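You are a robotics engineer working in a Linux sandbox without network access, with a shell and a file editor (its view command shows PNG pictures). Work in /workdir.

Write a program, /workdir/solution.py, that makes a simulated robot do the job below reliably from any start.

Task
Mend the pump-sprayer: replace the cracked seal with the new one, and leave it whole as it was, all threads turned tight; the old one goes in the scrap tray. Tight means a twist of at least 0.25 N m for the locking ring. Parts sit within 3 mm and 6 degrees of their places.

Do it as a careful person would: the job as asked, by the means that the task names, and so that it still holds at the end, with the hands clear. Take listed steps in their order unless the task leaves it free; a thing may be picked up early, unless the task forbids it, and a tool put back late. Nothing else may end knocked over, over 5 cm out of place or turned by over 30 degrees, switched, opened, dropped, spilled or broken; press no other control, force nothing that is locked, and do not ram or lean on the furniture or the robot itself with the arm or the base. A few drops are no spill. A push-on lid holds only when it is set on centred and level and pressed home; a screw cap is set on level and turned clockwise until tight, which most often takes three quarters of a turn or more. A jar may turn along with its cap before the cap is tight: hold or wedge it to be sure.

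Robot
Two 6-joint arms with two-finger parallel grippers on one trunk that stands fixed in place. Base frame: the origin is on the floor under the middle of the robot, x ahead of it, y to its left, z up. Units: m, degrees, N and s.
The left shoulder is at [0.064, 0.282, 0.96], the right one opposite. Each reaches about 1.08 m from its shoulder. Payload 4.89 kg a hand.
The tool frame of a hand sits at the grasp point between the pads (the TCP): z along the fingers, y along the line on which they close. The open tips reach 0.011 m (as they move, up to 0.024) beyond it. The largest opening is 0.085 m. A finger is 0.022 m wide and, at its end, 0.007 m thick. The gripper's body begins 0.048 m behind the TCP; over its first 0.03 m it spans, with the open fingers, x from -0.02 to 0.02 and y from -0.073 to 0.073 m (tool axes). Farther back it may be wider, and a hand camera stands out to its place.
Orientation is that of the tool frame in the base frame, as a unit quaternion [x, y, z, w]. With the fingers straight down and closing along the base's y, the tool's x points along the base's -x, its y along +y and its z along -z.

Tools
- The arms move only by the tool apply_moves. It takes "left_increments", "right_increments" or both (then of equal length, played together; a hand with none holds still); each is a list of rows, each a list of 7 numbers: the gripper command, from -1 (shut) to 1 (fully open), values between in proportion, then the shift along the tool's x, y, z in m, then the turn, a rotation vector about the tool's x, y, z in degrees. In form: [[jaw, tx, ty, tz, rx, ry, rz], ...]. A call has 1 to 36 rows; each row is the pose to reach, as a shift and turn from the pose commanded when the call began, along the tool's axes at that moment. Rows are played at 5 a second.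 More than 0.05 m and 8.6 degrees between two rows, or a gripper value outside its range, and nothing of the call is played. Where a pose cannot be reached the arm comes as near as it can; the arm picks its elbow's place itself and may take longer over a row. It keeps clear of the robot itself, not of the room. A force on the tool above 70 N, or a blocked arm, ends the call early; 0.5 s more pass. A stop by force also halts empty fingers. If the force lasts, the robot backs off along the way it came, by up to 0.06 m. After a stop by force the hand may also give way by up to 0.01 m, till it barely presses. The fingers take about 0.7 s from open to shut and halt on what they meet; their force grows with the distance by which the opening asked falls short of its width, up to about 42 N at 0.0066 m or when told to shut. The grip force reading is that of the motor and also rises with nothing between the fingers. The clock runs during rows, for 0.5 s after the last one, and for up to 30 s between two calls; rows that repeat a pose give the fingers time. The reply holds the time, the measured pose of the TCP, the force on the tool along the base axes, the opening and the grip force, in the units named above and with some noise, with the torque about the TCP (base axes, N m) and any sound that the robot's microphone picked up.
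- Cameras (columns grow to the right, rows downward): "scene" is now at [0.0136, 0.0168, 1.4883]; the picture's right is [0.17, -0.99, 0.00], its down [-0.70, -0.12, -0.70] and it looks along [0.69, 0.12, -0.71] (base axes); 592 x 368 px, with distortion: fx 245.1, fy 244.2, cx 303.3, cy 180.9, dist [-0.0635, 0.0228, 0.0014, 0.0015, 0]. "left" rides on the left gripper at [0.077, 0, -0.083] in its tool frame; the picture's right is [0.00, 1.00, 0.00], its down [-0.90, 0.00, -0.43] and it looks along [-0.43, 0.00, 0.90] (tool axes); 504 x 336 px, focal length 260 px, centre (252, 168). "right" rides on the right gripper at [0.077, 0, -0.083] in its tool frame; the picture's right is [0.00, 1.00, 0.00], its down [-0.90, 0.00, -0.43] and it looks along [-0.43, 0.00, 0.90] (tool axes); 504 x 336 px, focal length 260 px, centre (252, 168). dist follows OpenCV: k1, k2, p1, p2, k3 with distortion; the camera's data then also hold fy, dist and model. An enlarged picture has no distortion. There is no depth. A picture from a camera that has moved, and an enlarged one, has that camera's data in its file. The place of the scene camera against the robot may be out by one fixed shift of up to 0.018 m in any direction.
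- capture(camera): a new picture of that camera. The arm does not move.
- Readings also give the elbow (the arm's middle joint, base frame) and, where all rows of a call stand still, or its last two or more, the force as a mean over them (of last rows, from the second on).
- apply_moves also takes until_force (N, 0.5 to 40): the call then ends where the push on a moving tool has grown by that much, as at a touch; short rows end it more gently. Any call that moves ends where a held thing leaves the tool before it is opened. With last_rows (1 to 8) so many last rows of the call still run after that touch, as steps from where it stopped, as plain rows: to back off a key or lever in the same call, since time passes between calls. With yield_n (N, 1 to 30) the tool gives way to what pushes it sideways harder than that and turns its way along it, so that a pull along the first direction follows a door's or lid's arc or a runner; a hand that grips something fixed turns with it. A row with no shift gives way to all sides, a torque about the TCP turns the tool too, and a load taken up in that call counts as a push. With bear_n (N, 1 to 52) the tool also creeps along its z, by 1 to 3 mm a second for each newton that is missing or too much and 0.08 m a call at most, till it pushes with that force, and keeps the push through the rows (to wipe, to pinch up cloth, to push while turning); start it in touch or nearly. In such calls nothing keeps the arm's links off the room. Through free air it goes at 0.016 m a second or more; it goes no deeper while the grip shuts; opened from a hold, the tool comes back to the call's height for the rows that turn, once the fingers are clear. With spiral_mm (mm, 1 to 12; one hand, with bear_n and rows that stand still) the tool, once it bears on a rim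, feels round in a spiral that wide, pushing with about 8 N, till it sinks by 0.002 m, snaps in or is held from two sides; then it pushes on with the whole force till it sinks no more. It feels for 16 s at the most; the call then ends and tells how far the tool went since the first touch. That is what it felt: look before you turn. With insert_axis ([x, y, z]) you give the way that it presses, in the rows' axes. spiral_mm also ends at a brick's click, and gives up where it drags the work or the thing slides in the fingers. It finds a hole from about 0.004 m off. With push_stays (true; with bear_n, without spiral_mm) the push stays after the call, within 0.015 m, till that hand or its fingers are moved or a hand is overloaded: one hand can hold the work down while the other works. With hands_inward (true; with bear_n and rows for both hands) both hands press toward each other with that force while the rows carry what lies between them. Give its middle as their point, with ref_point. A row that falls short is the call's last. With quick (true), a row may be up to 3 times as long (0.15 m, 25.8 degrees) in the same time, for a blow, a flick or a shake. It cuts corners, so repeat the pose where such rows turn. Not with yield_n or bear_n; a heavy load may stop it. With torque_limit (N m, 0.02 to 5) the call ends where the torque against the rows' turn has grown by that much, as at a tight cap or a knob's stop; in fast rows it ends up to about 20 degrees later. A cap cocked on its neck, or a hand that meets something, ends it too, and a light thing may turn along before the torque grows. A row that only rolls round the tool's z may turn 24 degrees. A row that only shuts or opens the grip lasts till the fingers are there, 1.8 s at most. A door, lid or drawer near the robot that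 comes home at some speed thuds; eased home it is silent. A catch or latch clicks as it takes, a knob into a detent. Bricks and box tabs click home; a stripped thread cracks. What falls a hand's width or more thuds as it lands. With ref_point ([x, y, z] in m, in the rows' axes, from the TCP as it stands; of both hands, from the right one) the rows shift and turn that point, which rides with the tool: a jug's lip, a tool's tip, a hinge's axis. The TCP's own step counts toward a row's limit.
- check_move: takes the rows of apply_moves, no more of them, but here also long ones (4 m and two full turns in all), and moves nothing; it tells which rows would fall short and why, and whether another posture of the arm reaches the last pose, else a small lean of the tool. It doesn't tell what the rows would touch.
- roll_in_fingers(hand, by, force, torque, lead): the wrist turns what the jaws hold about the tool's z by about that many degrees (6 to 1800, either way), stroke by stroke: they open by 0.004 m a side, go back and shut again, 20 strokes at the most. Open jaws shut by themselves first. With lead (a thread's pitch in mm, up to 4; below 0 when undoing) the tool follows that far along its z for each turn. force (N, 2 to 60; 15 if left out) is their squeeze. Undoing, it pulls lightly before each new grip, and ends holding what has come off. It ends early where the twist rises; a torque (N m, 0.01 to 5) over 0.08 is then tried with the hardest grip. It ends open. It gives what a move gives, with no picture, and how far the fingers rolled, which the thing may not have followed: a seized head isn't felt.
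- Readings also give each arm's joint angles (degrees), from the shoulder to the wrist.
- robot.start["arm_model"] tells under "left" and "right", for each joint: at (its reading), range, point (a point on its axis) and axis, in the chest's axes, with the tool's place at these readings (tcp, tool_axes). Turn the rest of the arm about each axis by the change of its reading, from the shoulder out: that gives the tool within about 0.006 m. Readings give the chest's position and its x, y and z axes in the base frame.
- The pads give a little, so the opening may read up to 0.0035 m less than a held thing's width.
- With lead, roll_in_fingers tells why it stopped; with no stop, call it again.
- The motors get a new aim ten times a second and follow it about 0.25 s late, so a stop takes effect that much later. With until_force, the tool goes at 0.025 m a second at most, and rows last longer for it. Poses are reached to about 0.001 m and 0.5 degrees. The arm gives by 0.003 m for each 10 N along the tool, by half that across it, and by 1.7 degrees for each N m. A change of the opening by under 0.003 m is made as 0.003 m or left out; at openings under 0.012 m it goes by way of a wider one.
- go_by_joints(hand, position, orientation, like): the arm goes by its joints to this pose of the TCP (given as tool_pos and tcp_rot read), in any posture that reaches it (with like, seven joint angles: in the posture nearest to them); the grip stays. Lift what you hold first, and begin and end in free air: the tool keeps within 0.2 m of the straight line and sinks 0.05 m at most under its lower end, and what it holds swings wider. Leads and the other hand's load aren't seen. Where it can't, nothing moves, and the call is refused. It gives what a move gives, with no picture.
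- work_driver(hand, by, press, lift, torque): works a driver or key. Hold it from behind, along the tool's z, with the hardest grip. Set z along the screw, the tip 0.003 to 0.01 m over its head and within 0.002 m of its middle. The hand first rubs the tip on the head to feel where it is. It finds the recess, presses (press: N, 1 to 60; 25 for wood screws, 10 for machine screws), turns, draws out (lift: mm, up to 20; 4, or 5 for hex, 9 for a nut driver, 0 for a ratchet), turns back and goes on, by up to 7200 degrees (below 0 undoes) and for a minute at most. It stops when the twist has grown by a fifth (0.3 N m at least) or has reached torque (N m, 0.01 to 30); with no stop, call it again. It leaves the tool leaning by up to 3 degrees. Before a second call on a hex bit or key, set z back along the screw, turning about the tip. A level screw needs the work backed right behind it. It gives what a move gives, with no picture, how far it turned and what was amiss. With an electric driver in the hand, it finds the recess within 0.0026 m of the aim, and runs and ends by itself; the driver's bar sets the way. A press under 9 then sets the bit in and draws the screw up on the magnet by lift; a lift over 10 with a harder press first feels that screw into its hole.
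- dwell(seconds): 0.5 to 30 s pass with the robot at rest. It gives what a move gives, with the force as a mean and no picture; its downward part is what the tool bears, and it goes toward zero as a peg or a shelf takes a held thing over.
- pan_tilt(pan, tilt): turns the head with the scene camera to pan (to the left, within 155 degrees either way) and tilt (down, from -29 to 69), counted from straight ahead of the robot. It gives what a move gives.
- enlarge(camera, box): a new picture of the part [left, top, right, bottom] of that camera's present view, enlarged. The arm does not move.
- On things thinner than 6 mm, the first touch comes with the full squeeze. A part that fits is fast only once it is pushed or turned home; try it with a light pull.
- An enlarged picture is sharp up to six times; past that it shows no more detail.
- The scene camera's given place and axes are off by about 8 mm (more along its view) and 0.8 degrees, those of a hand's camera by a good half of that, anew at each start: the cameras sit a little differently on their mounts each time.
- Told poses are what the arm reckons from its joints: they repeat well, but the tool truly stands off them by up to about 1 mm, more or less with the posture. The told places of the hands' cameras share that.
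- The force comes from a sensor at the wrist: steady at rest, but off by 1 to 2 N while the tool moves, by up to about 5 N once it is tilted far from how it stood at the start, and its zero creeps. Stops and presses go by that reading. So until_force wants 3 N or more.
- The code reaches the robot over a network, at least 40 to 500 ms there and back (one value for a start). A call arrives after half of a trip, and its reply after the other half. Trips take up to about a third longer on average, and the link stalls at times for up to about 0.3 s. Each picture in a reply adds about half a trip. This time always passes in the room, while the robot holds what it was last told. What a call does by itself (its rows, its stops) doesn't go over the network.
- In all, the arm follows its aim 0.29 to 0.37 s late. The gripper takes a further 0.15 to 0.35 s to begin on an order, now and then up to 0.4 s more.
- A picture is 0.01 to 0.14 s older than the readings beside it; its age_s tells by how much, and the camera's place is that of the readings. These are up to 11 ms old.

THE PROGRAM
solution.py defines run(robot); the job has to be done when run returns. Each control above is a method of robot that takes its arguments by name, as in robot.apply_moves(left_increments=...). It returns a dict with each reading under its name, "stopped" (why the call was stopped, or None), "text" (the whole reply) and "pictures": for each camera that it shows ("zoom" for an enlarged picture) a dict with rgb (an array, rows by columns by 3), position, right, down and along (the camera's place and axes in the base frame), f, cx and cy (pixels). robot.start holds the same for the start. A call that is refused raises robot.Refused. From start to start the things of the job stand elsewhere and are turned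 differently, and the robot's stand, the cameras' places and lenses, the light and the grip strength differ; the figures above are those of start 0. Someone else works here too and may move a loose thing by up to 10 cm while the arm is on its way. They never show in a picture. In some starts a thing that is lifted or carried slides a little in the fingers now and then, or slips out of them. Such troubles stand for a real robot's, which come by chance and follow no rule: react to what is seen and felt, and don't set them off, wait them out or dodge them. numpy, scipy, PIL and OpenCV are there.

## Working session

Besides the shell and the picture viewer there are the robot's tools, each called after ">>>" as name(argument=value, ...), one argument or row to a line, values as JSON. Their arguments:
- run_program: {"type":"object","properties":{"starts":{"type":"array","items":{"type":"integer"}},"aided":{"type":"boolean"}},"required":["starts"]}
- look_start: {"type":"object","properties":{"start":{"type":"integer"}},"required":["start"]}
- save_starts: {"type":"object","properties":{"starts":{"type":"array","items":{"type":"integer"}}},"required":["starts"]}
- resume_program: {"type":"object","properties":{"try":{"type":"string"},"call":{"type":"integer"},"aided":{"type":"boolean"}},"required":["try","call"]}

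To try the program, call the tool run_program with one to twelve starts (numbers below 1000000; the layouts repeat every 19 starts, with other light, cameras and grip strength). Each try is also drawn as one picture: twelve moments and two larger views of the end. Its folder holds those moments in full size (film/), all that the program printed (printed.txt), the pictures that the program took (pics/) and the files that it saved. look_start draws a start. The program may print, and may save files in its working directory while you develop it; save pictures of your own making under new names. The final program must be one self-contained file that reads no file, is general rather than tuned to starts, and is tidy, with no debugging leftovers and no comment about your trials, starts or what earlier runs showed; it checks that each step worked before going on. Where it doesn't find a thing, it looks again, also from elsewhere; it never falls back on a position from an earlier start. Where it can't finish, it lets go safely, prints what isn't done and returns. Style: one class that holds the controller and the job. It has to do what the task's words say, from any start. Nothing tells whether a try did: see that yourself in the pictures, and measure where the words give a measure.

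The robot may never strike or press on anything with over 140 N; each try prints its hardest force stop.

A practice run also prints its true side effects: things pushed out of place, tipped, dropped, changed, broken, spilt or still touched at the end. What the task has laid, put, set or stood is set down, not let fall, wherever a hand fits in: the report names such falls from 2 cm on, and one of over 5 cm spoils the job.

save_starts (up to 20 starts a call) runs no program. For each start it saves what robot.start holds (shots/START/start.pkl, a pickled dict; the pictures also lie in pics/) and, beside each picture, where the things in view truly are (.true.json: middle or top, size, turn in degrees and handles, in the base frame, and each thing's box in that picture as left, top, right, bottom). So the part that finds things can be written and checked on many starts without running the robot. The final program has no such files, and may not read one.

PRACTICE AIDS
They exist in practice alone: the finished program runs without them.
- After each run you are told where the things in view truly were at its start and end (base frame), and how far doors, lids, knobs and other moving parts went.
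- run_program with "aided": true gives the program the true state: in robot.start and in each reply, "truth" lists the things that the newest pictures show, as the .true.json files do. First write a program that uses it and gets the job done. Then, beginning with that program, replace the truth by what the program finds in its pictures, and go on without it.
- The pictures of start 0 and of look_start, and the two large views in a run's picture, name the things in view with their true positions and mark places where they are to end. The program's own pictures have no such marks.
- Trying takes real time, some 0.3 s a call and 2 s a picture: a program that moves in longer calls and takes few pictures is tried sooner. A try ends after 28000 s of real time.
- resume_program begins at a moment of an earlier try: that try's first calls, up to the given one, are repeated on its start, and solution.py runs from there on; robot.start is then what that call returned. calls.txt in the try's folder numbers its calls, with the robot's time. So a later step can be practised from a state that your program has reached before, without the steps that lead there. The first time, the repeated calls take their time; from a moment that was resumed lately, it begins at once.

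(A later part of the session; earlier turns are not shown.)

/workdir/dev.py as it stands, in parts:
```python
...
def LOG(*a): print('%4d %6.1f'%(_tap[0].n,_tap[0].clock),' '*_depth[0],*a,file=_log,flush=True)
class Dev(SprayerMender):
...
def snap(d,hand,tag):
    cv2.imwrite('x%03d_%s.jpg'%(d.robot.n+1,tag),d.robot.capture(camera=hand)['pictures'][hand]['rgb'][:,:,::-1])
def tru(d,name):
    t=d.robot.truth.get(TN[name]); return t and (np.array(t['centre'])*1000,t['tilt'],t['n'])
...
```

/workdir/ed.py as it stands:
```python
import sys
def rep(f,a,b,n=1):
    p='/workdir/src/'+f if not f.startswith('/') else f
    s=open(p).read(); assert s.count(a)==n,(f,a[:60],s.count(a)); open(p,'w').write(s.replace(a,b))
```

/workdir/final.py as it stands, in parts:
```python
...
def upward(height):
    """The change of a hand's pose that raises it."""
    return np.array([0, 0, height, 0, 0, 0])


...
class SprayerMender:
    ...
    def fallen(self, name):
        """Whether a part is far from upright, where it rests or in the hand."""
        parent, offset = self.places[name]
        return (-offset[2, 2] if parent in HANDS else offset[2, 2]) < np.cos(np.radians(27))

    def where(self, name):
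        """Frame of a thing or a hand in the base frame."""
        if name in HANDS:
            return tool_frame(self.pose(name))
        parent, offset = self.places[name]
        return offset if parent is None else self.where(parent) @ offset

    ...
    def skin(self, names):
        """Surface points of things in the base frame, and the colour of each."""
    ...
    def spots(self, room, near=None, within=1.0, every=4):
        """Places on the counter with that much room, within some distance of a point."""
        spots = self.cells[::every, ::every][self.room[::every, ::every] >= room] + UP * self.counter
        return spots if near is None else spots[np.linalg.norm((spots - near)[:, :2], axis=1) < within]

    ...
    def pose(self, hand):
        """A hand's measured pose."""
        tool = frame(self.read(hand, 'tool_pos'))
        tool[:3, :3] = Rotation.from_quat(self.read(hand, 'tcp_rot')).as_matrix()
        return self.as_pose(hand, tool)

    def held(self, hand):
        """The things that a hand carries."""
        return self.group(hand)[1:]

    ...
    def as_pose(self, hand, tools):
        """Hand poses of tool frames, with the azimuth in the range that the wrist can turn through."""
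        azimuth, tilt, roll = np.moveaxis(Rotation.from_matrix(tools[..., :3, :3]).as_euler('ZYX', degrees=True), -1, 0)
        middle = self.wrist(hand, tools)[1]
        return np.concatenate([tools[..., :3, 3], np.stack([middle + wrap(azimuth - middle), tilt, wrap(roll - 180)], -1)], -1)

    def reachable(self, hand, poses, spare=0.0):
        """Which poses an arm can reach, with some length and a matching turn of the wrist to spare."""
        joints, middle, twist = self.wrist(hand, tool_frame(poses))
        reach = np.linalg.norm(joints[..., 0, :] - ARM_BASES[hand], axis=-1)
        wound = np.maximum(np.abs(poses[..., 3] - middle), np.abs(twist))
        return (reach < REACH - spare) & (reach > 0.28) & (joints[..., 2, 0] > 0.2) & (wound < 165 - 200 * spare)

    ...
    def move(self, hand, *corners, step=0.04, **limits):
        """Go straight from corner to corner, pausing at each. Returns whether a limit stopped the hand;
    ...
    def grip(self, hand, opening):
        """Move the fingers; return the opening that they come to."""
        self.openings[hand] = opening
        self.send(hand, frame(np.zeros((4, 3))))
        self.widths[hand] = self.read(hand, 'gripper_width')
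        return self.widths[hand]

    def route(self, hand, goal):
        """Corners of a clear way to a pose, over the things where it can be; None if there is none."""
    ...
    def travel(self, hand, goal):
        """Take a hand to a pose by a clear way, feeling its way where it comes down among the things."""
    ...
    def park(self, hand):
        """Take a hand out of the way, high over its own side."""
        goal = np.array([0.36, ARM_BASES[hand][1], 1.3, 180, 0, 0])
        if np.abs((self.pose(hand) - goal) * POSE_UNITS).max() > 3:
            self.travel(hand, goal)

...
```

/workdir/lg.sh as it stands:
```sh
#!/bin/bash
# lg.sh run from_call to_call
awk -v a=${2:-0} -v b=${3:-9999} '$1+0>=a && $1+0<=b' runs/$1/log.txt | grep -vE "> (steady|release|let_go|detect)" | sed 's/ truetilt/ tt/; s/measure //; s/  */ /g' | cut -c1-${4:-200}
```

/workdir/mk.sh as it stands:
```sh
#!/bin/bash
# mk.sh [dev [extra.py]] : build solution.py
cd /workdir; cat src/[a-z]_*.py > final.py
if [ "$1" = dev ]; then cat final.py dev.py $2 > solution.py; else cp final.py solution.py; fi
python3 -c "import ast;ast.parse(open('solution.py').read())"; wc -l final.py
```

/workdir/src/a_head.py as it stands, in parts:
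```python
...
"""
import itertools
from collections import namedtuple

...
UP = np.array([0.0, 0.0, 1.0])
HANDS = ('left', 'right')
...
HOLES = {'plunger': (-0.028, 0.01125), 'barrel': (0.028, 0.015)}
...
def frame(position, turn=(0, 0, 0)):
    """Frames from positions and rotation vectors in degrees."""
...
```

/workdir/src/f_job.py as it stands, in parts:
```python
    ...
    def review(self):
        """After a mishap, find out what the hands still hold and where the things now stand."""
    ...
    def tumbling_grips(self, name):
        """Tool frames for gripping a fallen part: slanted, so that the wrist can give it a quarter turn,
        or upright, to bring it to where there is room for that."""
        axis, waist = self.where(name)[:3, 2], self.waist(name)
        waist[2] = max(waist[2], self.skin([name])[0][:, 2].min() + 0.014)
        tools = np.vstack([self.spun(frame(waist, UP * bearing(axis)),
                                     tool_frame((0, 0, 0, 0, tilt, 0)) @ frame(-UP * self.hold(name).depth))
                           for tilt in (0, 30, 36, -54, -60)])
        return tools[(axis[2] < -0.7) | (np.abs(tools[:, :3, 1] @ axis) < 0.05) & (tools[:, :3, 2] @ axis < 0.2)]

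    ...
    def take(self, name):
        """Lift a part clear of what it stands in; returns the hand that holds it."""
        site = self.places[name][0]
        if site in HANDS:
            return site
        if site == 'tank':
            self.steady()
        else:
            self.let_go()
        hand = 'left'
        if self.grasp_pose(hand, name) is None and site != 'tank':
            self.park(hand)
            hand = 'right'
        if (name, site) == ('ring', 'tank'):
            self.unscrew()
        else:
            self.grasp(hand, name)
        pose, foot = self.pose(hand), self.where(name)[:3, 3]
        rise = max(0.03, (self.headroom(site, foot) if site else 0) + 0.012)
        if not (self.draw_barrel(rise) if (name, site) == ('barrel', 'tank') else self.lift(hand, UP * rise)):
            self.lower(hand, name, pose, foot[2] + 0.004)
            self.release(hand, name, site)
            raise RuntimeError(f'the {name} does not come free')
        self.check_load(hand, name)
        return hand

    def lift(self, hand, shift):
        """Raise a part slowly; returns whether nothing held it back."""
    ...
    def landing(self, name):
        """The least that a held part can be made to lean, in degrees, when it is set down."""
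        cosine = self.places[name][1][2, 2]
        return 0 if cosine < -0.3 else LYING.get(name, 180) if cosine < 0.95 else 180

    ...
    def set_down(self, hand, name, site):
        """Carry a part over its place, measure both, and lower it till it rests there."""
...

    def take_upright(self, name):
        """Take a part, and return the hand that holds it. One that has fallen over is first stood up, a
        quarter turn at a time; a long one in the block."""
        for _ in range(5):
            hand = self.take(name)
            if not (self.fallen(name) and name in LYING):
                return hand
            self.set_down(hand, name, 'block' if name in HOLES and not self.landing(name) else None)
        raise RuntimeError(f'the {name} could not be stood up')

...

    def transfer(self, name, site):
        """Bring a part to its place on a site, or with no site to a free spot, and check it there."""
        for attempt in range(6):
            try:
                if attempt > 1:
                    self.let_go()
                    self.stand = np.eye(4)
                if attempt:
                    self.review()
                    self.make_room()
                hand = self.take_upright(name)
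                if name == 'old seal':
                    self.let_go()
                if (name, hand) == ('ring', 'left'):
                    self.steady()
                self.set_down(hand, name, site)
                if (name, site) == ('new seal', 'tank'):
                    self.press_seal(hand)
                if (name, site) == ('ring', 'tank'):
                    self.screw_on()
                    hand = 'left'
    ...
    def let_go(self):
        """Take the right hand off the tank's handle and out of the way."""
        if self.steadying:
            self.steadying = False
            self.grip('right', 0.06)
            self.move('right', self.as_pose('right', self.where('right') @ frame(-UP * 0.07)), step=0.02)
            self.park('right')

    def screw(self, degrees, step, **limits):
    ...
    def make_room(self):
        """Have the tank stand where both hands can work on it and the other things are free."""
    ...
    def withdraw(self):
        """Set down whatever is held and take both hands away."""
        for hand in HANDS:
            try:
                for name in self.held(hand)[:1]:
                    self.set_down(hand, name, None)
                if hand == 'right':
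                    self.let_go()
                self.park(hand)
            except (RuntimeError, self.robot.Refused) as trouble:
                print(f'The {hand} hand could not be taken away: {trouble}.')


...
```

```bash
cd /workdir && ./lg.sh 072_start400 134 175 190 | grep -vE "guarded left free|on tank: FAIL" | head -50; echo; ./lg.sh 072_start407 204 290 190 | grep -vE "guarded left free|on tank: FAIL|1269|1229|1300" | head -60
```

```text
 135 361.2 DROPPED barrel (array([572., 102., 928.]), 84, 135)
 135 361.2 > review
 135 361.2 travel left [ 557.7 50.3 1269.5 143.4 0. 0. ]
 137 366.3 travel left [ 557.7 50.3 1269.5 68.4 0. 0. ]
 139 369.7 travel left [ 493.5 98. 1269.5 113.4 -22. 0. ]
 141 372.6 travel left [ 397.2 169.6 1229.5 143.4 20. 0. ]
 143 376.3 travel left [ 557.7 50.3 1269.5 218.4 0. 0. ]
 145 380.8 travel left [ 493.5 98. 1269.5 253.4 -15. 0. ]
 147 383.5 travel left [ 360. 420. 1300. 180. 0. 0.]
 148 387.6 tank on None: ok e0.82 c0.87 at [639.9 -10.4 909.9] lean 0.0 moved [ 0.1 0.3 -0.5] err [-0.9 0.3 -0.1] tt 0 yawerr -0.3 p0.66 
 148 387.6 tank on None: ok e0.82 c0.87 at [639.9 -10.4 909.9] lean 0.0 moved [ 0. -0. -0.] err [-0.9 0.3 -0.1] tt 0 yawerr -0.3 p0.66 
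 148 387.6 block on None: ok e0.93 c0.96 at [531.4 151.1 909.7] lean 0.0 moved [0.1 0.2 0.2] err [-0.6 0.1 -0.3] tt 0 
 148 387.6 barrel on block: FAIL e0.18 c-1.00 at [551.1 171. 914.5] lean 0.0 moved [0. 0. 0.] err [-20.9 69. 38.5] tt 84 rel [28. 0. 4.8] 
 148 387.6 barrel on None: FAIL e0.58 c-1.00 at [661.7 142.9 909.5] lean 0.0 moved [0. 0. 0.] err [89.7 40.9 33.5] tt 84 
 148 387.6 barrel on None: FAIL e0.55 c-1.00 at [549.7 77.1 909.5] lean 0.0 moved [0. 0. 0.] err [-22.3 -24.9 33.5] tt 84 
 148 387.6 barrel on None: FAIL e0.46 c-1.00 at [729.6 74.7 909.5] lean 0.0 moved [0. 0. 0.] err [157.6 -27.3 33.5] tt 84 
 148 387.6 barrel on None: FAIL e0.66 c-1.00 at [727.7 84.8 921.9] lean 84.0 moved [0. 0. 0.] err [117.1 17.2 -0.6] tt 84 
 148 387.6 barrel on None: ok e0.89 c0.96 at [598.5 146.4 921.6] lean 84.0 moved [ 0.1 -0.8 -0.3] err [-0.7 0.4 -0.9] tt 84 
 148 387.6 tank on None: ok e0.81 c0.87 at [639.9 -10.4 909.9] lean 0.0 moved [ 0. -0. -0.] err [-0.9 0.3 -0.1] tt 0 yawerr -0.3 p0.66 
 148 387.6 ring on None: ok e0.95 c0.94 at [474.4 -71. 910.7] lean 1.9 moved [-0. 0.5 1.2] err [-0.5 0.5 0.6] tt 0 
 148 387.6 block on None: ok e0.92 c0.95 at [531.4 151.1 909.6] lean 0.0 moved [ 0. -0. -0.1] err [-0.6 0.1 -0.4] tt 0 
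 148 387.6 tray on None: ok e0.97 c0.99 at [433.1 41.2 909.4] lean 0.0 moved [0.1 0.3 0.1] err [-0.9 0.2 -0.1] tt 0 
 148 387.6 tank on None: ok e0.82 c0.87 at [639.9 -10.4 909.9] lean 0.0 moved [0. 0. 0.] err [-0.9 0.3 -0.1] tt 0 yawerr -0.3 p0.66 
 148 387.6 new seal on None: ok e0.86 c0.98 at [ 556.3 -115.3 908.7] lean 1.1 moved [-0.2 0.9 -0.8] err [-0.7 0.5 -1.3] tt 0 
 148 387.6 > make_room
 148 387.6 > take_upright barrel
 148 387.6 > take barrel
 149 412.5 grip right 0.06 -> 0.0598 N 0.0 F [1.7 0.6 0.4]
 150 414.5 travel right [ 360. -420. 1300. 180. 0. 0.]
 151 420.3 > grasp left barrel
 151 420.3 travel left [546.1 61.9 983.9 58.2 -60. 0. ]
 151 420.3 RAISE grasp RuntimeError('there is no clear way for the left hand')
 151 420.3 RAISE take RuntimeError('there is no clear way for the left hand')
 151 420.3 RAISE take_upright RuntimeError('there is no clear way for the left hand')
 151 420.3 > review
 151 420.3 travel left [ 557.9 50.5 1269.5 143.4 0. 0. ]
 153 424.4 travel left [ 557.9 50.5 1269.5 68.4 0. 0. ]
 155 427.9 travel left [ 493.6 98.2 1269.5 113.4 -22. 0. ]
 157 430.8 travel left [ 397.3 169.7 1229.5 143.4 20. 0. ]
 159 434.4 travel left [ 557.9 50.5 1269.5 218.4 0. 0. ]
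 161 438.7 travel left [ 493.6 98.2 1269.5 253.4 -15. 0. ]
 163 441.4 travel left [ 360. 420. 1300. 180. 0. 0.]
 164 445.5 tank on None: ok e0.84 c0.89 at [640. -10.4 909.8] lean 0.0 moved [ 0.1 -0. -0.2] err [-0.8 0.3 -0.2] tt 0 yawerr 0.6 p0.67 
 164 445.5 tank on None: ok e0.84 c0.89 at [640. -10.4 909.7] lean 0.0 moved [ 0. -0. -0.] err [-0.8 0.3 -0.3] tt 0 yawerr 0.7 p0.67 
 164 445.5 block on None: ok e0.92 c0.95 at [531.4 151. 909.6] lean 0.0 moved [ 0. -0. -0.] err [-0.6 0. -0.4] tt 0 
 164 445.5 barrel on block: FAIL e0.17 c-1.00 at [551.1 170.9 914.5] lean 0.0 moved [0. 0. 0.] err [-20.9 68.9 38.5] tt 84 rel [28. 0. 4.9] 
 164 445.5 barrel on None: FAIL e0.60 c-1.00 at [661.6 143.1 909.5] lean 0.0 moved [0. 0. 0.] err [89.6 41.1 33.5] tt 84 
 164 445.5 barrel on None: FAIL e0.55 c-1.00 at [712.7 87.9 909.5] lean 0.0 moved [0. 0. 0.] err [140.7 -14.1 33.5] tt 84 
 164 445.5 barrel on None: FAIL e0.54 c-1.00 at [557. 83.9 909.5] lean 0.0 moved [0. 0. 0.] err [-15. -18.1 33.5] tt 84 
 164 445.5 barrel on None: ok e0.91 c0.97 at [598.4 145.9 920.9] lean 83.5 moved [-0.9 -1.4 -1.1] err [-0.9 0.1 -1.2] tt 84 

 205 512.7 DROPPED barrel (array([537., 186., 928.]), 84, 205)
 205 512.7 > review
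 218 538.8 tank on None: ok e0.80 c0.89 at [625.3 80.2 910.6] lean 0.0 moved [0.1 0.2 1.4] err [0.1 0.2 0.6] tt 0 yawerr 0.5 p0.66 
 218 538.8 tank on None: ok e0.80 c0.89 at [625.3 80.2 910.6] lean 0.0 moved [ 0. -0. -0.] err [0.1 0.2 0.6] tt 0 yawerr 0.5 p0.67 
 218 538.8 block on None: ok e0.88 c0.98 at [426.9 257.1 909.5] lean 0.0 moved [ 0.3 1. -0.1] err [ 0.9 0.1 -0.5] tt 0 
 218 538.8 barrel on block: FAIL e0.09 c-1.00 at [446.7 277. 914.7] lean 0.0 moved [0. 0. 0.] err [-90.3 91. 38.7] tt 84 rel [28. -0. 5.2] 
 218 538.8 barrel on None: FAIL e0.37 c-1.00 at [616.1 260.7 909.7] lean 0.0 moved [0. 0. 0.] err [79.1 74.7 33.7] tt 84 
 218 538.8 barrel on None: FAIL e0.44 c-1.00 at [700. 144.6 909.7] lean 0.0 moved [0. 0. 0.] err [163. -41.4 33.7] tt 84 
 218 538.8 barrel on None: FAIL e0.49 c-1.00 at [756.1 64.4 909.7] lean 0.0 moved [0. 0. 0.] err [ 219.1 -121.6 33.7] tt 84 
 218 538.8 barrel on None: FAIL e0.58 c-1.00 at [548.5 358.5 922.1] lean 84.0 moved [0. 0. 0.] err [ 44.2 132.5 -0.4] tt 84 
 218 538.8 barrel on None: ok e0.85 c0.96 at [500.7 222.9 923.9] lean 84.5 moved [-0.8 0.3 1.7] err [0.1 0.1 0.8] tt 84 
 218 538.8 tank on None: ok e0.80 c0.88 at [625.3 80.4 910.8] lean 0.0 moved [0. 0.2 0.2] err [0.1 0.4 0.8] tt 0 yawerr 0.2 p0.67 
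 218 538.8 ring on None: ok e0.87 c0.96 at [489.3 125.4 910.3] lean 2.5 moved [ 0.2 -0.4 0.6] err [ 0.9 -0.3 0.3] tt 0 
 218 538.8 block on None: ok e0.89 c0.98 at [426.9 257.2 909.5] lean 0.0 moved [-0. 0. -0.1] err [ 0.9 0.2 -0.5] tt 0 
 218 538.8 tray on None: ok e0.86 c0.90 at [403.7 11.9 910.4] lean 0.0 moved [-1.6 -1.9 1.1] err [-1.3 -1.1 0.9] tt 0 
 218 538.8 > make_room
 218 538.8 > take_upright barrel
 218 538.8 > take barrel
 218 538.8 > grasp right barrel
 218 538.8 RAISE grasp RuntimeError('the right hand cannot get at the barrel')
 218 538.8 RAISE take RuntimeError('the right hand cannot get at the barrel')
 218 538.8 RAISE take_upright RuntimeError('the right hand cannot get at the barrel')
 218 538.8 > review
 231 586.6 tank on None: ok e0.81 c0.88 at [625.5 80.3 910.6] lean 0.0 moved [ 0.2 -0.1 -0.2] err [0.3 0.3 0.6] tt 0 yawerr 0.1 p0.66 
 231 586.6 tank on None: ok e0.80 c0.88 at [625.5 80.3 910.6] lean 0.0 moved [-0. -0. 0.] err [0.3 0.3 0.6] tt 0 yawerr 0.1 p0.66 
 231 586.6 block on None: ok e0.89 c0.98 at [427. 257.3 909.3] lean 0.0 moved [ 0.1 0.1 -0.1] err [ 1. 0.3 -0.7] tt 0 
 231 586.6 barrel on block: FAIL e0.10 c-1.00 at [446.7 277.2 914.7] lean 0.0 moved [0. 0. 0.] err [-90.3 91.2 38.7] tt 84 rel [28. 0. 5.4] 
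 231 586.6 barrel on None: FAIL e0.40 c-1.00 at [615.5 260.8 909.7] lean 0.0 moved [0. 0. 0.] err [78.5 74.8 33.7] tt 84 
 231 586.6 barrel on None: FAIL e0.47 c-1.00 at [699.6 143.7 909.7] lean 0.0 moved [0. 0. 0.] err [162.6 -42.3 33.7] tt 84 
 231 586.6 barrel on None: FAIL e0.35 c-1.00 at [523.7 195. 909.7] lean 0.0 moved [0. 0. 0.] err [-13.3 9. 33.7] tt 84 
 231 586.6 barrel on None: ok e0.85 c0.96 at [500.7 222.9 924. ] lean 84.6 moved [-1.8 -0.4 1.8] err [-0. 0.1 0.8] tt 84 
 231 586.6 tank on None: ok e0.80 c0.88 at [625.5 80.3 910.6] lean 0.0 moved [-0. -0. 0.] err [0.3 0.3 0.6] tt 0 yawerr 0.0 p0.66 
 231 586.6 ring on None: ok e0.87 c0.97 at [489.1 125.8 910.3] lean 2.7 moved [-0.2 0.1 0.6] err [ 0.9 -0.2 0.3] tt 0 
 231 586.6 block on None: ok e0.89 c0.98 at [427. 257.3 909.4] lean 0.0 moved [0. 0. 0.1] err [ 1. 0.3 -0.6] tt 0 
 231 586.6 tray on None: ok e0.86 c0.90 at [403.4 11.9 910.3] lean 0.0 moved [-0.3 -0. -0.1] err [-1.6 -1.1 0.8] tt 0 
 231 586.6 > make_room
 231 586.6 > shift_tank
 231 586.6 > grasp right tank
 231 586.6 travel right [ 625.5 80.3 1112.6 181. 0. 0. ]
 233 615.2 guarded right free short [ 0.3 -0.5 0.3] z 1112.9 F [-0.3 -1. 0.5]
 234 615.2 tank on None: ok e0.82 c0.96 at [626. 80.1 910.8] lean 0.0 moved [ 0.5 -0.2 0.2] err [0.8 0.1 0.8] tt 0 yawerr 0.0 p0.81 
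 236 620.2 guarded right free short [ 0.1 -0.2 0.4] z 1068.2 F [ 0.3 -0.4 0. ]
 237 620.2 tank on None: ok e0.88 c0.96 at [625.8 79.8 911.7] lean 0.0 moved [-0.2 -0.3 0.9] err [ 0.6 -0.2 1.7] tt 0 yawerr 0.0 p0.82 
 239 624.3 grip right 0.0 -> 0.046 N 34.5 F [-0.1 -0.4 -0.3]
 242 631.4 guarded right stop short [0.6 0.5 8.2] z 1067.3 F [ 0.1 -0.9 -2.8]
 243 633.3 grip right 0.07 -> 0.0704 N 0.0 F [-0.2 -0.8 -0.2]
 245 635.1 tank on None: ok e0.83 c0.93 at [654.8 65.4 910.8] lean 0.0 moved [-0.7 0.1 -1.2] err [ 1. -0.1 0.8] tt 0 yawerr 1.4 p0.80 
 245 635.1 > take_upright barrel
 245 635.1 > take barrel
 245 635.1 > grasp right barrel
 245 635.1 travel right [560.8 162. 993. 134.6 0. 0. ]
 247 646.4 guarded right free short [ 0. 0.2 -0.1] z 992.9 F [-0.5 -0.7 -0.2]
 248 646.4 barrel on None: ok e0.78 c0.95 at [499.3 224.1 927.4] lean 84.4 moved [-1.3 1.2 3.5] err [-1. 1.5 4.5] tt 84 
 250 651.5 guarded right free short [0.4 0.4 0.1] z 952.0 F [-0.5 0.1 0.6]
 251 651.5 barrel on None: ok e0.73 c0.92 at [498.8 224.3 927.3] lean 84.6 moved [-0.5 0.2 -0.2] err [-1.5 1.7 4.1] tt 84 
 253 655.5 grip right 0.0 -> 0.0423 N 34.4 F [-0.6 -0.5 0.2]
 253 655.5 lift [0.0, 0.0, 30.0]
 254 658.3 guarded right free short [-0.1 -0.1 -0.3] z 981.6 F [ 0.1 -0.6 -1.1]
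 255 658.3 barrel on right: ok e0.79 c0.94 at [503.4 219. 962.1] lean 90.0 moved [ 4.7 -5.2 5.2] err [ 4.2 -3.8 4.1] tt 84 rel [78.3 -0.6 20.1] w 42.3 N 35.1
 255 658.3 > set_down right barrel None
```

```bash
cd /workdir && ./lg.sh 072_start407 255 342 190 | grep -vE "guarded left free|on tank: FAIL|1269|1229|1300|tank on None|block on None|tray on None|ring on None" | head -40;  ./lg.sh 072_start403 171 290 170 | grep -vE "guarded left free|on tank: FAIL|1269|1229|1300|tank on None|block on None|tray on None|ring on None" | grep -E "barrel|old seal|RAISE" | head -40
```

```text
 255 658.3 barrel on right: ok e0.79 c0.94 at [503.4 219. 962.1] lean 90.0 moved [ 4.7 -5.2 5.2] err [ 4.2 -3.8 4.1] tt 84 rel [78.3 -0.6 20.1] w 42.3 N 35.1
 255 658.3 > set_down right barrel None
 255 658.3 travel right [547.6 -23.1 979.7 314.8 5.5 -0. ]
 257 675.1 guarded right free short [0.1 0.3 0. ] z 979.7 F [-0.5 -0.5 -0.3]
 258 675.1 barrel on right: ok e0.78 c0.92 at [599.8 -73.5 952.3] lean 84.1 moved [-2.3 2.3 0.3] err [-4. 5.8 5.6] tt 78 rel [75. -0.7 20.1] w 42.3 N 34.8
 260 680.0 guarded right stop short [-0.2 0.2 8.8] z 951.5 F [-1. -0.6 0.8]
 261 682.1 grip right 0.062 -> 0.0621 N 0.0 F [-0.7 -0.8 0.2]
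 262 683.9 > take barrel
 262 683.9 > grasp right barrel
 262 683.9 travel right [531.6 -6.8 987.4 314.9 -54. 0. ]
 264 686.9 barrel on None: ok e0.59 c0.90 at [606.7 -73.9 927. ] lean 81.7 moved [5.7 2.7 3.3] err [-3.2 4.9 6.5] tt 84 
 266 691.8 guarded right free short [ 0.2 0.6 -0. ] z 948.7 F [ 1.5 -1.3 -0.7]
 267 691.8 barrel on None: ok e0.91 c0.99 at [611.4 -78.9 927.7] lean 85.2 moved [ 4.7 -5. 0.8] err [1.3 0.3 4.1] tt 84 
 268 693.9 travel right [544.7 -6.2 989.4 312.5 -54. 0. ]
 270 695.3 barrel on None: ok e0.88 c0.98 at [611.7 -78.7 928.8] lean 85.4 moved [0.3 0.2 1. ] err [1.7 0.5 5. ] tt 84 
 272 700.4 guarded right free short [ 0.1 -0.6 -0.3] z 944.8 F [ 1.4 -1.8 -0.8]
 273 700.4 barrel on None: ok e0.89 c0.98 at [611.2 -79. 928.2] lean 85.5 moved [-0.5 -0.3 -0.6] err [1.1 0.2 4.3] tt 84 
 275 704.5 grip right 0.0 -> 0.0428 N 34.2 F [ 1.4 -1.8 -0.7]
 275 704.5 lift [0.0, 0.0, 30.0]
 276 707.2 guarded right free short [ 0. 0.1 -0.5] z 975.2 F [ 1.2 -1.7 -1.6]
 277 707.2 barrel on right: ok e0.91 c0.99 at [611.5 -79.3 957. ] lean 85.1 moved [ 0.3 -0.4 -0.7] err [ 1.5 -0. 3.4] tt 84 rel [44.4 0.1 91.2] w 42.8 N 34.8
 277 707.2 > set_down right barrel block
 277 707.2 travel right [ 457.4 288.2 1072.3 225.2 31.4 0.1]
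 279 718.4 guarded right free short [-0.1 0.1 -0.4] z 1071.9 F [-0.2 -0.7 0.6]
 281 718.4 barrel on right: ok e0.96 c1.00 at [469.4 298.7 971.8] lean 1.5 moved [4.9 3.9 0.9] err [3.1 1.2 1.8] tt 1 rel [38.7 -0.6 93.6] w 42.8 N 35.3
 283 724.9 guarded right stop short [-0.2 0.4 9.2] z 1017.3 F [-0.7 -0.3 1.8]
 284 726.9 grip right 0.062 -> 0.0616 N 0.1 F [-0.6 -0.5 1.2]
 285 728.6 > take barrel
 285 728.6 > grasp right barrel
 285 728.6 travel right [ 448.7 278. 1075.9 225.2 0. -0. ]
 287 730.9 barrel on block: ok e0.97 c0.86 at [446. 275.5 917.5] lean 0.3 moved [0.2 0.1 0.6] err [ 0.7 -0.7 2.5] tt 0 rel [28.7 -0.5 7.5] 
 289 736.2 guarded right free short [-0.4 -0.1 0.4] z 1031.9 F [-0.2 -0.7 -0.1]
 290 736.2 barrel on block: ok e0.95 c0.88 at [446.1 275.8 917.3] lean 0.3 moved [0.3 0.1 0.2] err [ 0.8 -0.4 2.3] tt 0 rel [28.6 -0.6 7.7] 
 292 740.5 grip right 0.0 -> 0.0269 N 34.7 F [ 0.1 -0.8 0.9]
 292 740.5 lift [0.0, 0.0, 54.27]
 293 744.5 guarded right free short [ 0. 0.5 -0.3] z 1085.0 F [-0.6 -0.8 0.8]
 294 744.5 barrel on right: ok e0.87 c0.98 at [445.7 275.9 970.2] lean 0.9 moved [ 0.2 -0.1 -1. ] err [0.2 0.5 1.2] tt 0 rel [ -0.3 -0.1 114.8] w 26.9 N 35.0
 294 744.5 > set_down right barrel tank
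 294 744.5 RAISE set_down RuntimeError('the right hand has no room to set the barrel down')
 294 744.5 > review
 171 444.9 DROPPED old seal (array([683., -68., 921.]), 14, 171)
 184 471.0 old seal on tray: FAIL e0.00 c-1.00 at [506. -71.6 913.2] lean 0.0 moved [0. 0. 0.] err [-177. -3.6 -0.8] tt 14 rel [-0. 0. 4.5] 
 184 471.0 old seal on None: ok e0.83 c0.95 at [683.1 -68.3 910. ] lean 2.5 moved [-1.4 -1.2 0.8] err [-0.1 -0.1 -4. ] tt 14 
 184 471.0 > take_upright old seal
 184 471.0 > take old seal
 184 471.0 > grasp left old seal
 187 501.9 old seal on None: ok e0.69 c0.92 at [682.7 -68.2 911.7] lean 3.0 moved [-0.5 0.1 1.7] err [-0.6 0. -2.3] tt 14 
 190 506.6 old seal on None: ok e0.58 c0.91 at [682.6 -67.8 911.5] lean 3.6 moved [-0.1 0.4 -0.2] err [-0.7 0.4 -2.5] tt 14 
 194 513.0 old seal on left: ok e0.73 c0.88 at [684.9 -71.2 941.1] lean 17.1 moved [ 2.3 -3.7 -0.6] err [ 1.6 -1.6 -3.2] tt 16 rel [-4.5 15.7 29.3] w 13.6 N 10.2
 194 513.0 > set_down left old seal tray
 198 526.7 old seal on left: ok e0.81 c0.93 at [498.3 -94.5 945.4] lean 0.8 moved [-0.1 0.6 1.9] err [-0.7 -0.4 -1.6] tt 5 rel [-3.5 15.4 27.6] w 13.6 N 9.6
 201 533.3 > strip left old seal
 207 539.9 old seal on tray: ok e0.85 c0.93 at [507.8 -72.1 910.7] lean 0.2 moved [ 0.1 -0.4 -1.9] err [-0.2 -1.1 -3.3] tt 0 rel [ 0.8 -0.4 2.3] 
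 230 578.9 > transfer barrel tank
 230 578.9 > take_upright barrel
 230 578.9 > take barrel
 230 578.9 > grasp left barrel
 233 587.4 barrel on block: ok e0.99 c0.92 at [552.7 171.1 915.6] lean 0.2 moved [-0.2 -0.3 0. ] err [-0.2 0.3 0.6] tt 0 rel [27.1 0.3 6.3] 
 236 592.3 barrel on block: ok e0.99 c0.93 at [553.1 171. 915.4] lean 0.2 moved [-0. -0.4 -0.2] err [0.1 0.2 0.4] tt 0 rel [27.2 0.1 6.1] 
 240 600.3 barrel on left: ok e0.94 c0.99 at [553. 171.5 971. ] lean 0.0 moved [0.2 0. 0.4] err [ 0.1 0.5 -0. ] tt 0 rel [ 0.5 -0.3 113.9] w 26.8 N 41.2
 243 605.4 DROPPED barrel (array([553., 170., 967.]), 0, 243)
 256 631.3 barrel on block: ok e0.91 c0.98 at [551.9 169.4 913.9] lean 0.6 moved [ 0.1 -0.1 -0.3] err [-0.6 -0.8 -1.2] tt 0 rel [28. -0.1 3.1] 
 256 631.3 > take_upright barrel
 256 631.3 > take barrel
 256 631.3 > grasp left barrel
 259 658.6 barrel on block: ok e0.94 c0.98 at [553.3 169.1 914.7] lean 0.3 moved [0.4 0.1 0.8] err [ 0. -1.1 -0.3] tt 0 rel [28.6 -1.3 4.3] 
 262 663.5 barrel on block: ok e0.93 c0.95 at [552.7 169.2 915. ] lean 0.3 moved [-0.2 0.4 0.4] err [-0.2 -1.1 -0. ] tt 0 rel [28.2 -0.7 4.7] 
 266 671.6 barrel on left: ok e0.87 c0.99 at [551.9 168. 971.4] lean 1.3 moved [-1. -0.6 -0.5] err [-1. -0.9 -0.6] tt 1 rel [ 0.7 0.2 114.5] w 26.8 N 41.0
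 266 671.6 > set_down left barrel tank
 269 675.2 barrel on left: ok e0.89 c0.98 at [ 719.3 110.6 1079.8] lean 1.1 moved [0.2 0.2 0.9] err [-0.4 -1.1 0.8] tt 1 rel [ 0.3 0.3 113.5] w 26.8 N 40.7
 277 710.7 barrel on tank: ok e0.93 c0.99 at [697. 95.8 983.8] lean 0.3 moved [0.1 0.3 0.6] err [ 0. -0.5 -0.2] tt 0 rel [-1.8 -3.1 75.9] 
 290 736.2 > take_upright barrel
 290 736.2 > take barrel
```

```bash
cd /workdir && ./lg.sh 072_start403 266 278 190; cat > tmp/p.py <<'E'
from ed import rep
rep('f_job.py','for tilt in (0, 30, 36, -54, -60)])','for tilt in (0, 30, 36)])')
rep('f_job.py','''    def take_upright(self, name):
        """Take a part, and return the hand that holds it. One that has fallen over is first stood up, a
        quarter turn at a time; a long one in the block."""
''','''    def unload(self, hand):
        """Set down whatever a hand holds: a long part in the block, any other on the counter."""
        for name in self.held(hand)[:1]:
            self.set_down(hand, name, 'block' if name in HOLES and not self.landing(name) else None)

    def take_upright(self, name):
        """Take a part, and return the hand that holds it. One that has fallen over is first stood up, a
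        quarter turn at a time."""
''')
rep('f_job.py','''                return hand
            self.set_down(hand, name, 'block' if name in HOLES and not self.landing(name) else None)
''','''                return hand
            self.unload(hand)
''')
rep('f_job.py','''                if attempt > 1:
                    self.let_go()
                    self.stand = np.eye(4)
                if attempt:
                    self.review()
                    self.make_room()
                hand''','''                if attempt:
                    self.recover(afresh=attempt > 1)
                hand''')
rep('f_job.py','''    def transfer(self, name, site):''','''    def recover(self, afresh):
        """Get ready to try a step again; to try it afresh, also empty the hands and clear the way."""
        if afresh:
            self.let_go()
        self.review()
        if afresh:
            for hand in HANDS:
                self.unload(hand)
            self.stand = np.eye(4)
            with contextlib.suppress(RuntimeError):
                self.make_room()

    def transfer(self, name, site):''')
rep('a_head.py','import itertools\n','import contextlib\nimport itertools\n')
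rep('f_job.py','''            self.move('right', self.as_pose('right', self.where('right') @ frame(-UP * 0.07)), step=0.02)
            self.park('right')
''','''            self.move('right', self.as_pose('right', self.where('right') @ frame(-UP * 0.07)), step=0.02)
        self.park('right')
''')
rep('f_job.py','''                for name in self.held(hand)[:1]:
                    self.set_down(hand, name, None)
                if hand == 'right':
''','''                self.unload(hand)
                if hand == 'right':
''')
rep('f_job.py','''                if name == 'old seal':
                    self.let_go()''','''                if (name, hand) == ('old seal', 'left'):
                    self.let_go()''')
E
PYTHONPATH=.:$PYTHONPATH python3 tmp/p.py; grep -n "let_go\|make_room" src/*.py
```

```text
 266 671.6 barrel on left: ok e0.87 c0.99 at [551.9 168. 971.4] lean 1.3 moved [-1. -0.6 -0.5] err [-1. -0.9 -0.6] tt 1 rel [ 0.7 0.2 114.5] w 26.8 N 41.0
 266 671.6 > set_down left barrel tank
 266 671.6 travel left [ 717.2 109.7 1193.8 218. 1.2 0.5]
 268 675.2 tank on None: ok e0.68 c0.89 at [699.7 94.9 908.8] lean 0.0 moved [ 0.4 0.1 -1.2] err [-0.9 0.7 -1.2] tt 0 yawerr -0.3 p0.77 
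 269 675.2 barrel on left: ok e0.89 c0.98 at [ 719.3 110.6 1079.8] lean 1.1 moved [0.2 0.2 0.9] err [-0.4 -1.1 0.8] tt 1 rel [ 0.3 0.3 113.5] w 26.8 N 40.7
 271 679.4 guarded left stop short [-0.1 -0.1 86.5] z 1176.2 F [-0.8 -0.3 0.9]
 272 704.1 !! apply_moves ['the left tool went since the first touch: [-0.0043, 0.0001, 0.0]']
 274 706.6 guarded left stop short [0. 0.1 8. ] z 1097.7 F [-0.4 -0.6 0.9]
 275 709.0 grip left 0.046 -> 0.0456 N 0.1 F [-1. -0.3 0.5]
 277 710.7 tank on None: ok e0.69 c0.95 at [700.5 95.4 907.9] lean 0.0 moved [ 0.8 0.5 -0.9] err [ 1.9 -0.8 -2.1] tt 0 yawerr -0.3 p0.80 
 277 710.7 barrel on tank: ok e0.93 c0.99 at [697. 95.8 983.8] lean 0.3 moved [0.1 0.3 0.6] err [ 0. -0.5 -0.2] tt 0 rel [-1.8 -3.1 75.9] 
 277 710.7 > review
 277 710.7 travel left [ 613. 139.7 1269.2 153.1 0. 0. ]
src/f_job.py:121:                self.let_go()
src/f_job.py:302:            self.let_go()
src/f_job.py:459:            self.let_go()
src/f_job.py:466:                self.make_room()
src/f_job.py:476:                    self.let_go()
src/f_job.py:518:            self.make_room()
src/f_job.py:539:    def let_go(self):
src/f_job.py:595:                self.let_go()
src/f_job.py:695:    def make_room(self):
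src/f_job.py:731:            self.make_room()
src/f_job.py:754:                    self.let_go()
```

```bash
cd /workdir && cat > tmp/p.py <<'E'
from ed import rep
rep('f_job.py','''            with contextlib.suppress(RuntimeError):
                self.make_room()
''','''        with contextlib.suppress(RuntimeError):
            self.make_room()
''')
E
PYTHONPATH=.:$PYTHONPATH python3 tmp/p.py
cat > tmp/sab.py <<'E'
_sd=Dev.set_down
def _sab(s,hand,name,site):
    if not hasattr(s,'rng'):
        s.rng=np.random.default_rng(int(s.where('block')[0,3]*1e6)+SEED)
        s.sab=[CASES[i] for i in s.rng.permutation(len(CASES))[:NSAB]]; LOG('SAB',s.sab); print('SAB',s.sab)
    if (name,site) in s.sab and not s.fallen(name):
        s.sab.remove((name,site))
        spot=s.spots(0.1,(s.where('tank')[:3,3]+s.where('block')[:3,3])/2,0.15); others=cKDTree(s.skin([n for n in s.places if n not in s.held(hand)])[0][:,:2])
        spot=spot[others.query(spot[:,:2])[0]>0.04]
        for _ in range(50):
            p=spot[s.rng.integers(len(spot))]; low=s.pose(hand)[2]-s.skin([name])[0][:,2].min()
            goal=np.r_[p[:2],s.counter+low+DROP,s.rng.uniform(90,220),s.rng.uniform(*TILT[name]),0]
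            if s.reachable(hand,goal) and s.route(hand,goal): break
        s.travel(hand,goal); s.grip(hand,0.08)
        s.readings=s.robot.dwell(seconds=1.5); s.move(hand,goal+upward(0.1)); snap(s,'scene','drop'); LOG('DROPPED',name,tru(s,name)); print('dropped',name,tru(s,name))
        raise RuntimeError('sabotage')
    return _sd(s,hand,name,site)
Dev.set_down=_sab
CASES=[('plunger', 'block'), ('ring', None), ('barrel', 'block'), ('barrel', 'tank'), ('ring', 'tank'), ('plunger', 'tank')]
TILT={'plunger':(10,25),'barrel':(10,25),'ring':(-60,-50),'new seal':(-60,-50)}
SEED=0; NSAB=2; DROP=0.06
E
./mk.sh dev tmp/sab.py
```

```text
1654 final.py
```

>>> run_program(
  starts=[400,401,403,407,408,409],
  aided=true,
)

```text
start 400: the program ran to its end; ended at 631 s after 223 calls; force stops 0; side effects: none; picture: runs/073_start400/film.png
truly, at the start (base frame, m): pump sprayer tank middle [0.679, -0.061, 0.985], turned -70.0 degrees; new seal middle [0.557, -0.116, 0.917], turned 121.0 degrees; pump barrel middle [0.678, -0.057, 1.036], turned -70.0 degrees; pump plunger middle [0.678, -0.057, 1.069], turned -70.0 degrees; locking ring middle [0.678, -0.057, 1.061], turned -70.0 degrees; scrap top [0.434, 0.041, 0.914], turned -69.0 degrees; parts block middle [0.532, 0.151, 0.935], turned -45.0 degrees; scrap tray middle [0.434, 0.041, 0.922], turned -69.0 degrees
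truly, at the end (base frame, m): pump sprayer tank middle [0.655, 0.017, 0.985], turned -85.0 degrees; new seal middle [0.557, -0.116, 0.917], turned 121.0 degrees; pump barrel middle [0.508, -0.039, 0.928], turned 67.0 degrees; pump plunger middle [0.513, 0.13, 0.964], turned -75.0 degrees; locking ring middle [0.475, -0.073, 0.925], turned 42.0 degrees; cracked seal middle [0.655, 0.022, 1.061], turned -85.0 degrees; scrap top [0.432, 0.043, 0.914], turned -69.0 degrees
truly, parts that move: sink unit cupboard door turns from 0 (shut) to 94 (open) degrees: 0 at the start, 0 to 0 on the way, 0 at the end
SAB [('barrel', 'block'), ('barrel', 'tank')]
dropped barrel (array([508., -39., 928.]), 84, 140)
Trying again: sabotage.
Trying again: the right hand cannot get at the barrel.
Trying again: the right hand cannot get at the barrel.
Trying again: the right hand cannot get at the barrel.
Trying again: the right hand cannot get at the barrel.
Trying again: the right hand cannot get at the barrel.
Stopped: the right hand cannot get at the barrel. Not done: barrel to the block, old seal to the tray, new seal to the tank, barrel to the tank, ring to the tank, plunger to the tank.

start 401: the program ran to its end; ended at 1781 s after 606 calls; force stops 0; side effects: none; picture: runs/073_start401/film.png
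truly, at the start (base frame, m): pump sprayer tank middle [0.659, 0.006, 0.985], turned 0.0 degrees; new seal middle [0.568, -0.039, 0.917], turned 171.0 degrees; pump barrel middle [0.655, 0.006, 1.036], turned 0.0 degrees; pump plunger middle [0.655, 0.006, 1.069], turned 0.0 degrees; locking ring middle [0.655, 0.006, 1.061], turned 0.0 degrees; scrap top [0.41, 0.115, 0.914], turned -56.0 degrees; parts block middle [0.497, 0.257, 0.935], turned -45.0 degrees; scrap tray middle [0.41, 0.115, 0.922], turned -56.0 degrees; leaflet middle [0.787, 0.287, 1.043], turned -39.0 degrees
truly, at the end (base frame, m): pump sprayer tank middle [0.702, 0.092, 0.985], turned -74.0 degrees; pump barrel middle [0.701, 0.095, 1.036], turned -106.0 degrees; pump plunger middle [0.664, 0.144, 0.926], turned -71.0 degrees; locking ring middle [0.701, 0.095, 1.061], turned 162.0 degrees; cracked seal middle [0.41, 0.115, 0.921], turned -73.0 degrees; scrap top [0.405, 0.116, 0.914], turned -57.0 degrees; parts block middle [0.497, 0.257, 0.935], turned -44.0 degrees
truly, parts that move: sink unit cupboard door turns from 0 (shut) to 94 (open) degrees: 0 at the start, 0 to 0 on the way, 0 at the end
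SAB [('ring', 'tank'), ('plunger', 'tank')]
Trying again: the left hand was stopped: stopped in row 8 (left hand): the held thing left the tool; the commanded pose is now the measured one.
dropped ring (array([563., 170., 925.]), 180, 277)
Trying again: sabotage.
Trying again: the left hand cannot get at the ring.
dropped plunger (array([664., 144., 926.]), 82, 459)
Trying again: sabotage.
Trying again: the right hand cannot get at the plunger.
Trying again: there is no place to carry the sprayer to.
Trying again: there is no place to carry the sprayer to.
Trying again: there is no place to carry the sprayer to.
Trying again: there is no place to carry the sprayer to.
Trying again: the right hand cannot get at the plunger.
Trying again: there is no place to carry the sprayer to.
Trying again: there is no place to carry the sprayer to.
Trying again: there is no place to carry the sprayer to.
Trying again: there is no place to carry the sprayer to.
Trying again: the right hand cannot get at the plunger.
Trying again: there is no place to carry the sprayer to.
Trying again: there is no place to carry the sprayer to.
Trying again: there is no place to carry the sprayer to.
Trying again: there is no place to carry the sprayer to.
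Trying again: the right hand cannot get at the plunger.
Trying again: there is no place to carry the sprayer to.
Trying again: there is no place to carry the sprayer to.
Trying again: there is no place to carry the sprayer to.
Trying again: there is no place to carry the sprayer to.
Trying again: the right hand cannot get at the plunger.
Stopped: the right hand cannot get at the plunger. Not done: plunger to the tank.

start 403: the program ran to its end; ended at 459 s after 150 calls; force stops 0; side effects: none; picture: runs/073_start403/film.png
truly, at the start (base frame, m): pump sprayer tank middle [0.731, -0.029, 0.985], turned -24.0 degrees; new seal middle [0.703, -0.101, 0.917], turned 157.0 degrees; pump barrel middle [0.728, -0.028, 1.036], turned -24.0 degrees; pump plunger middle [0.728, -0.028, 1.069], turned -24.0 degrees; locking ring middle [0.728, -0.028, 1.061], turned -24.0 degrees; scrap top [0.506, -0.071, 0.914], turned -48.0 degrees; scrap tray middle [0.506, -0.071, 0.922], turned -48.0 degrees; parts block middle [0.532, 0.151, 0.935], turned -45.0 degrees
truly, at the end (base frame, m): pump sprayer tank middle [0.7, 0.092, 0.985], turned -69.0 degrees; new seal middle [0.703, -0.101, 0.917], turned 157.0 degrees; pump barrel middle [0.699, 0.095, 1.036], turned -69.0 degrees; pump plunger middle [0.587, -0.036, 0.926], turned -49.0 degrees; locking ring middle [0.699, 0.095, 1.061], turned -69.0 degrees; scrap top [0.505, -0.072, 0.914], turned -48.0 degrees
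SAB [('barrel', 'block'), ('plunger', 'block')]
dropped plunger (array([587., -36., 926.]), 82, 82)
Trying again: sabotage.
Trying again: the right hand cannot get at the plunger.
Trying again: the right hand cannot get at the plunger.
Trying again: the right hand cannot get at the plunger.
Trying again: the right hand cannot get at the plunger.
Trying again: the right hand cannot get at the plunger.
Stopped: the right hand cannot get at the plunger. Not done: plunger to the block, ring to the counter, barrel to the block, old seal to the tray, new seal to the tank, barrel to the tank, ring to the tank, plunger to the tank.

start 407: the program ran to its end; ended at 1163 s after 451 calls; force stops 0; side effects: none; picture: runs/073_start407/film.png
truly, at the start (base frame, m): pump sprayer tank middle [0.602, 0.027, 0.985], turned -43.0 degrees; new seal middle [0.59, -0.058, 0.917], turned 157.0 degrees; pump barrel middle [0.599, 0.029, 1.036], turned -43.0 degrees; pump plunger middle [0.599, 0.029, 1.069], turned -43.0 degrees; locking ring middle [0.599, 0.029, 1.061], turned -43.0 degrees; scrap top [0.405, 0.014, 0.914], turned -44.0 degrees; parts block middle [0.426, 0.257, 0.935], turned -45.0 degrees; scrap tray middle [0.405, 0.014, 0.922], turned -44.0 degrees
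truly, at the end (base frame, m): pump sprayer tank middle [0.603, 0.027, 0.985], turned -44.0 degrees; pump barrel middle [0.6, 0.029, 1.036], turned -91.0 degrees; pump plunger middle [0.6, 0.029, 1.069], turned -43.0 degrees; locking ring middle [0.601, 0.029, 1.061], turned 58.0 degrees; cracked seal middle [0.408, 0.011, 0.921], turned -45.0 degrees; scrap top [0.403, 0.013, 0.914], turned -44.0 degrees; parts block middle [0.426, 0.257, 0.935], turned -45.0 degrees
truly, parts that move: sink unit cupboard door turns from 0 (shut) to 94 (open) degrees: 0 at the start, 0 to 0 on the way, 0 at the end
SAB [('ring', None), ('ring', 'tank')]
dropped ring (array([487., 168., 925.]), 180, 113)
Trying again: sabotage.
dropped ring (array([521.,  62., 939.]), 90, 309)
Trying again: sabotage.
The sprayer has its new seal and is whole again; the old seal is in the tray.

start 408: the program ran to its end; ended at 769 s after 216 calls; force stops 0; side effects: none; picture: runs/073_start408/film.png
truly, at the start (base frame, m): pump sprayer tank middle [0.691, -0.178, 0.985], turned -30.0 degrees; new seal middle [0.615, -0.136, 0.917], turned 128.0 degrees; pump barrel middle [0.688, -0.176, 1.036], turned -30.0 degrees; pump plunger middle [0.688, -0.176, 1.069], turned -30.0 degrees; locking ring middle [0.688, -0.176, 1.061], turned -30.0 degrees; scrap top [0.451, 0.02, 0.914], turned -47.0 degrees; parts block middle [0.497, 0.186, 0.935], turned -45.0 degrees; scrap tray middle [0.451, 0.02, 0.922], turned -47.0 degrees
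truly, at the end (base frame, m): pump sprayer tank middle [0.642, 0.002, 0.985], turned -60.0 degrees; new seal middle [0.615, -0.136, 0.917], turned 128.0 degrees; pump barrel middle [0.641, 0.005, 1.036], turned -60.0 degrees; pump plunger middle [0.552, 0.008, 0.926], turned -26.0 degrees; locking ring middle [0.641, 0.005, 1.061], turned -60.0 degrees; scrap top [0.45, 0.02, 0.914], turned -47.0 degrees
SAB [('plunger', 'block'), ('barrel', 'tank')]
dropped plunger (array([552.,   8., 926.]), 82, 68)
Trying again: sabotage.
Trying again: the right hand cannot get at the plunger.
Trying again: there is no place to carry the sprayer to.
Trying again: there is no place to carry the sprayer to.
Trying again: there is no place to carry the sprayer to.
Trying again: there is no place to carry the sprayer to.
Trying again: the right hand cannot get at the plunger.
Trying again: there is no place to carry the sprayer to.
Trying again: there is no place to carry the sprayer to.
Trying again: there is no place to carry the sprayer to.
Trying again: there is no place to carry the sprayer to.
Trying again: the right hand cannot get at the plunger.
Trying again: there is no place to carry the sprayer to.
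Trying again: there is no place to carry the sprayer to.
Trying again: there is no place to carry the sprayer to.
Trying again: there is no place to carry the sprayer to.
Trying again: the right hand cannot get at the plunger.
Trying again: there is no place to carry the sprayer to.
Trying again: there is no place to carry the sprayer to.
Trying again: there is no place to carry the sprayer to.
Trying again: there is no place to carry the sprayer to.
Trying again: the right hand cannot get at the plunger.
Stopped: the right hand cannot get at the plunger. Not done: plunger to the block, ring to the counter, barrel to the block, old seal to the tray, new seal to the tank, barrel to the tank, ring to the tank, plunger to the tank.

start 409: the program ran to its end; ended at 1203 s after 470 calls; force stops 0; side effects: none; picture: runs/073_start409/film.png
truly, at the start (base frame, m): pump sprayer tank middle [0.689, 0.033, 0.985], turned -41.0 degrees; new seal middle [0.624, -0.146, 0.917], turned 137.0 degrees; pump barrel middle [0.686, 0.035, 1.036], turned -41.0 degrees; pump plunger middle [0.686, 0.035, 1.069], turned -41.0 degrees; locking ring middle [0.686, 0.035, 1.061], turned -41.0 degrees; scrap top [0.466, -0.027, 0.914], turned -65.0 degrees; parts block middle [0.497, 0.186, 0.935], turned -45.0 degrees; scrap tray middle [0.466, -0.027, 0.922], turned -65.0 degrees
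truly, at the end (base frame, m): pump sprayer tank middle [0.689, 0.033, 0.985], turned -40.0 degrees; pump barrel middle [0.686, 0.034, 1.036], turned -72.0 degrees; pump plunger middle [0.686, 0.035, 1.069], turned 139.0 degrees; locking ring middle [0.686, 0.035, 1.061], turned 29.0 degrees; cracked seal middle [0.464, -0.029, 0.921], turned -64.0 degrees; scrap top [0.464, -0.028, 0.914], turned -63.0 degrees
truly, parts that move: sink unit cupboard door turns from 0 (shut) to 94 (open) degrees: 0 at the start, 0 to 0 on the way, 0 at the end
SAB [('plunger', 'tank'), ('ring', 'tank')]
dropped ring (array([558.,  34., 925.]), 180, 230)
Trying again: sabotage.
dropped plunger (array([442., 103., 926.]), 82, 382)
Trying again: sabotage.
The sprayer has its new seal and is whole again; the old seal is in the tray.
```

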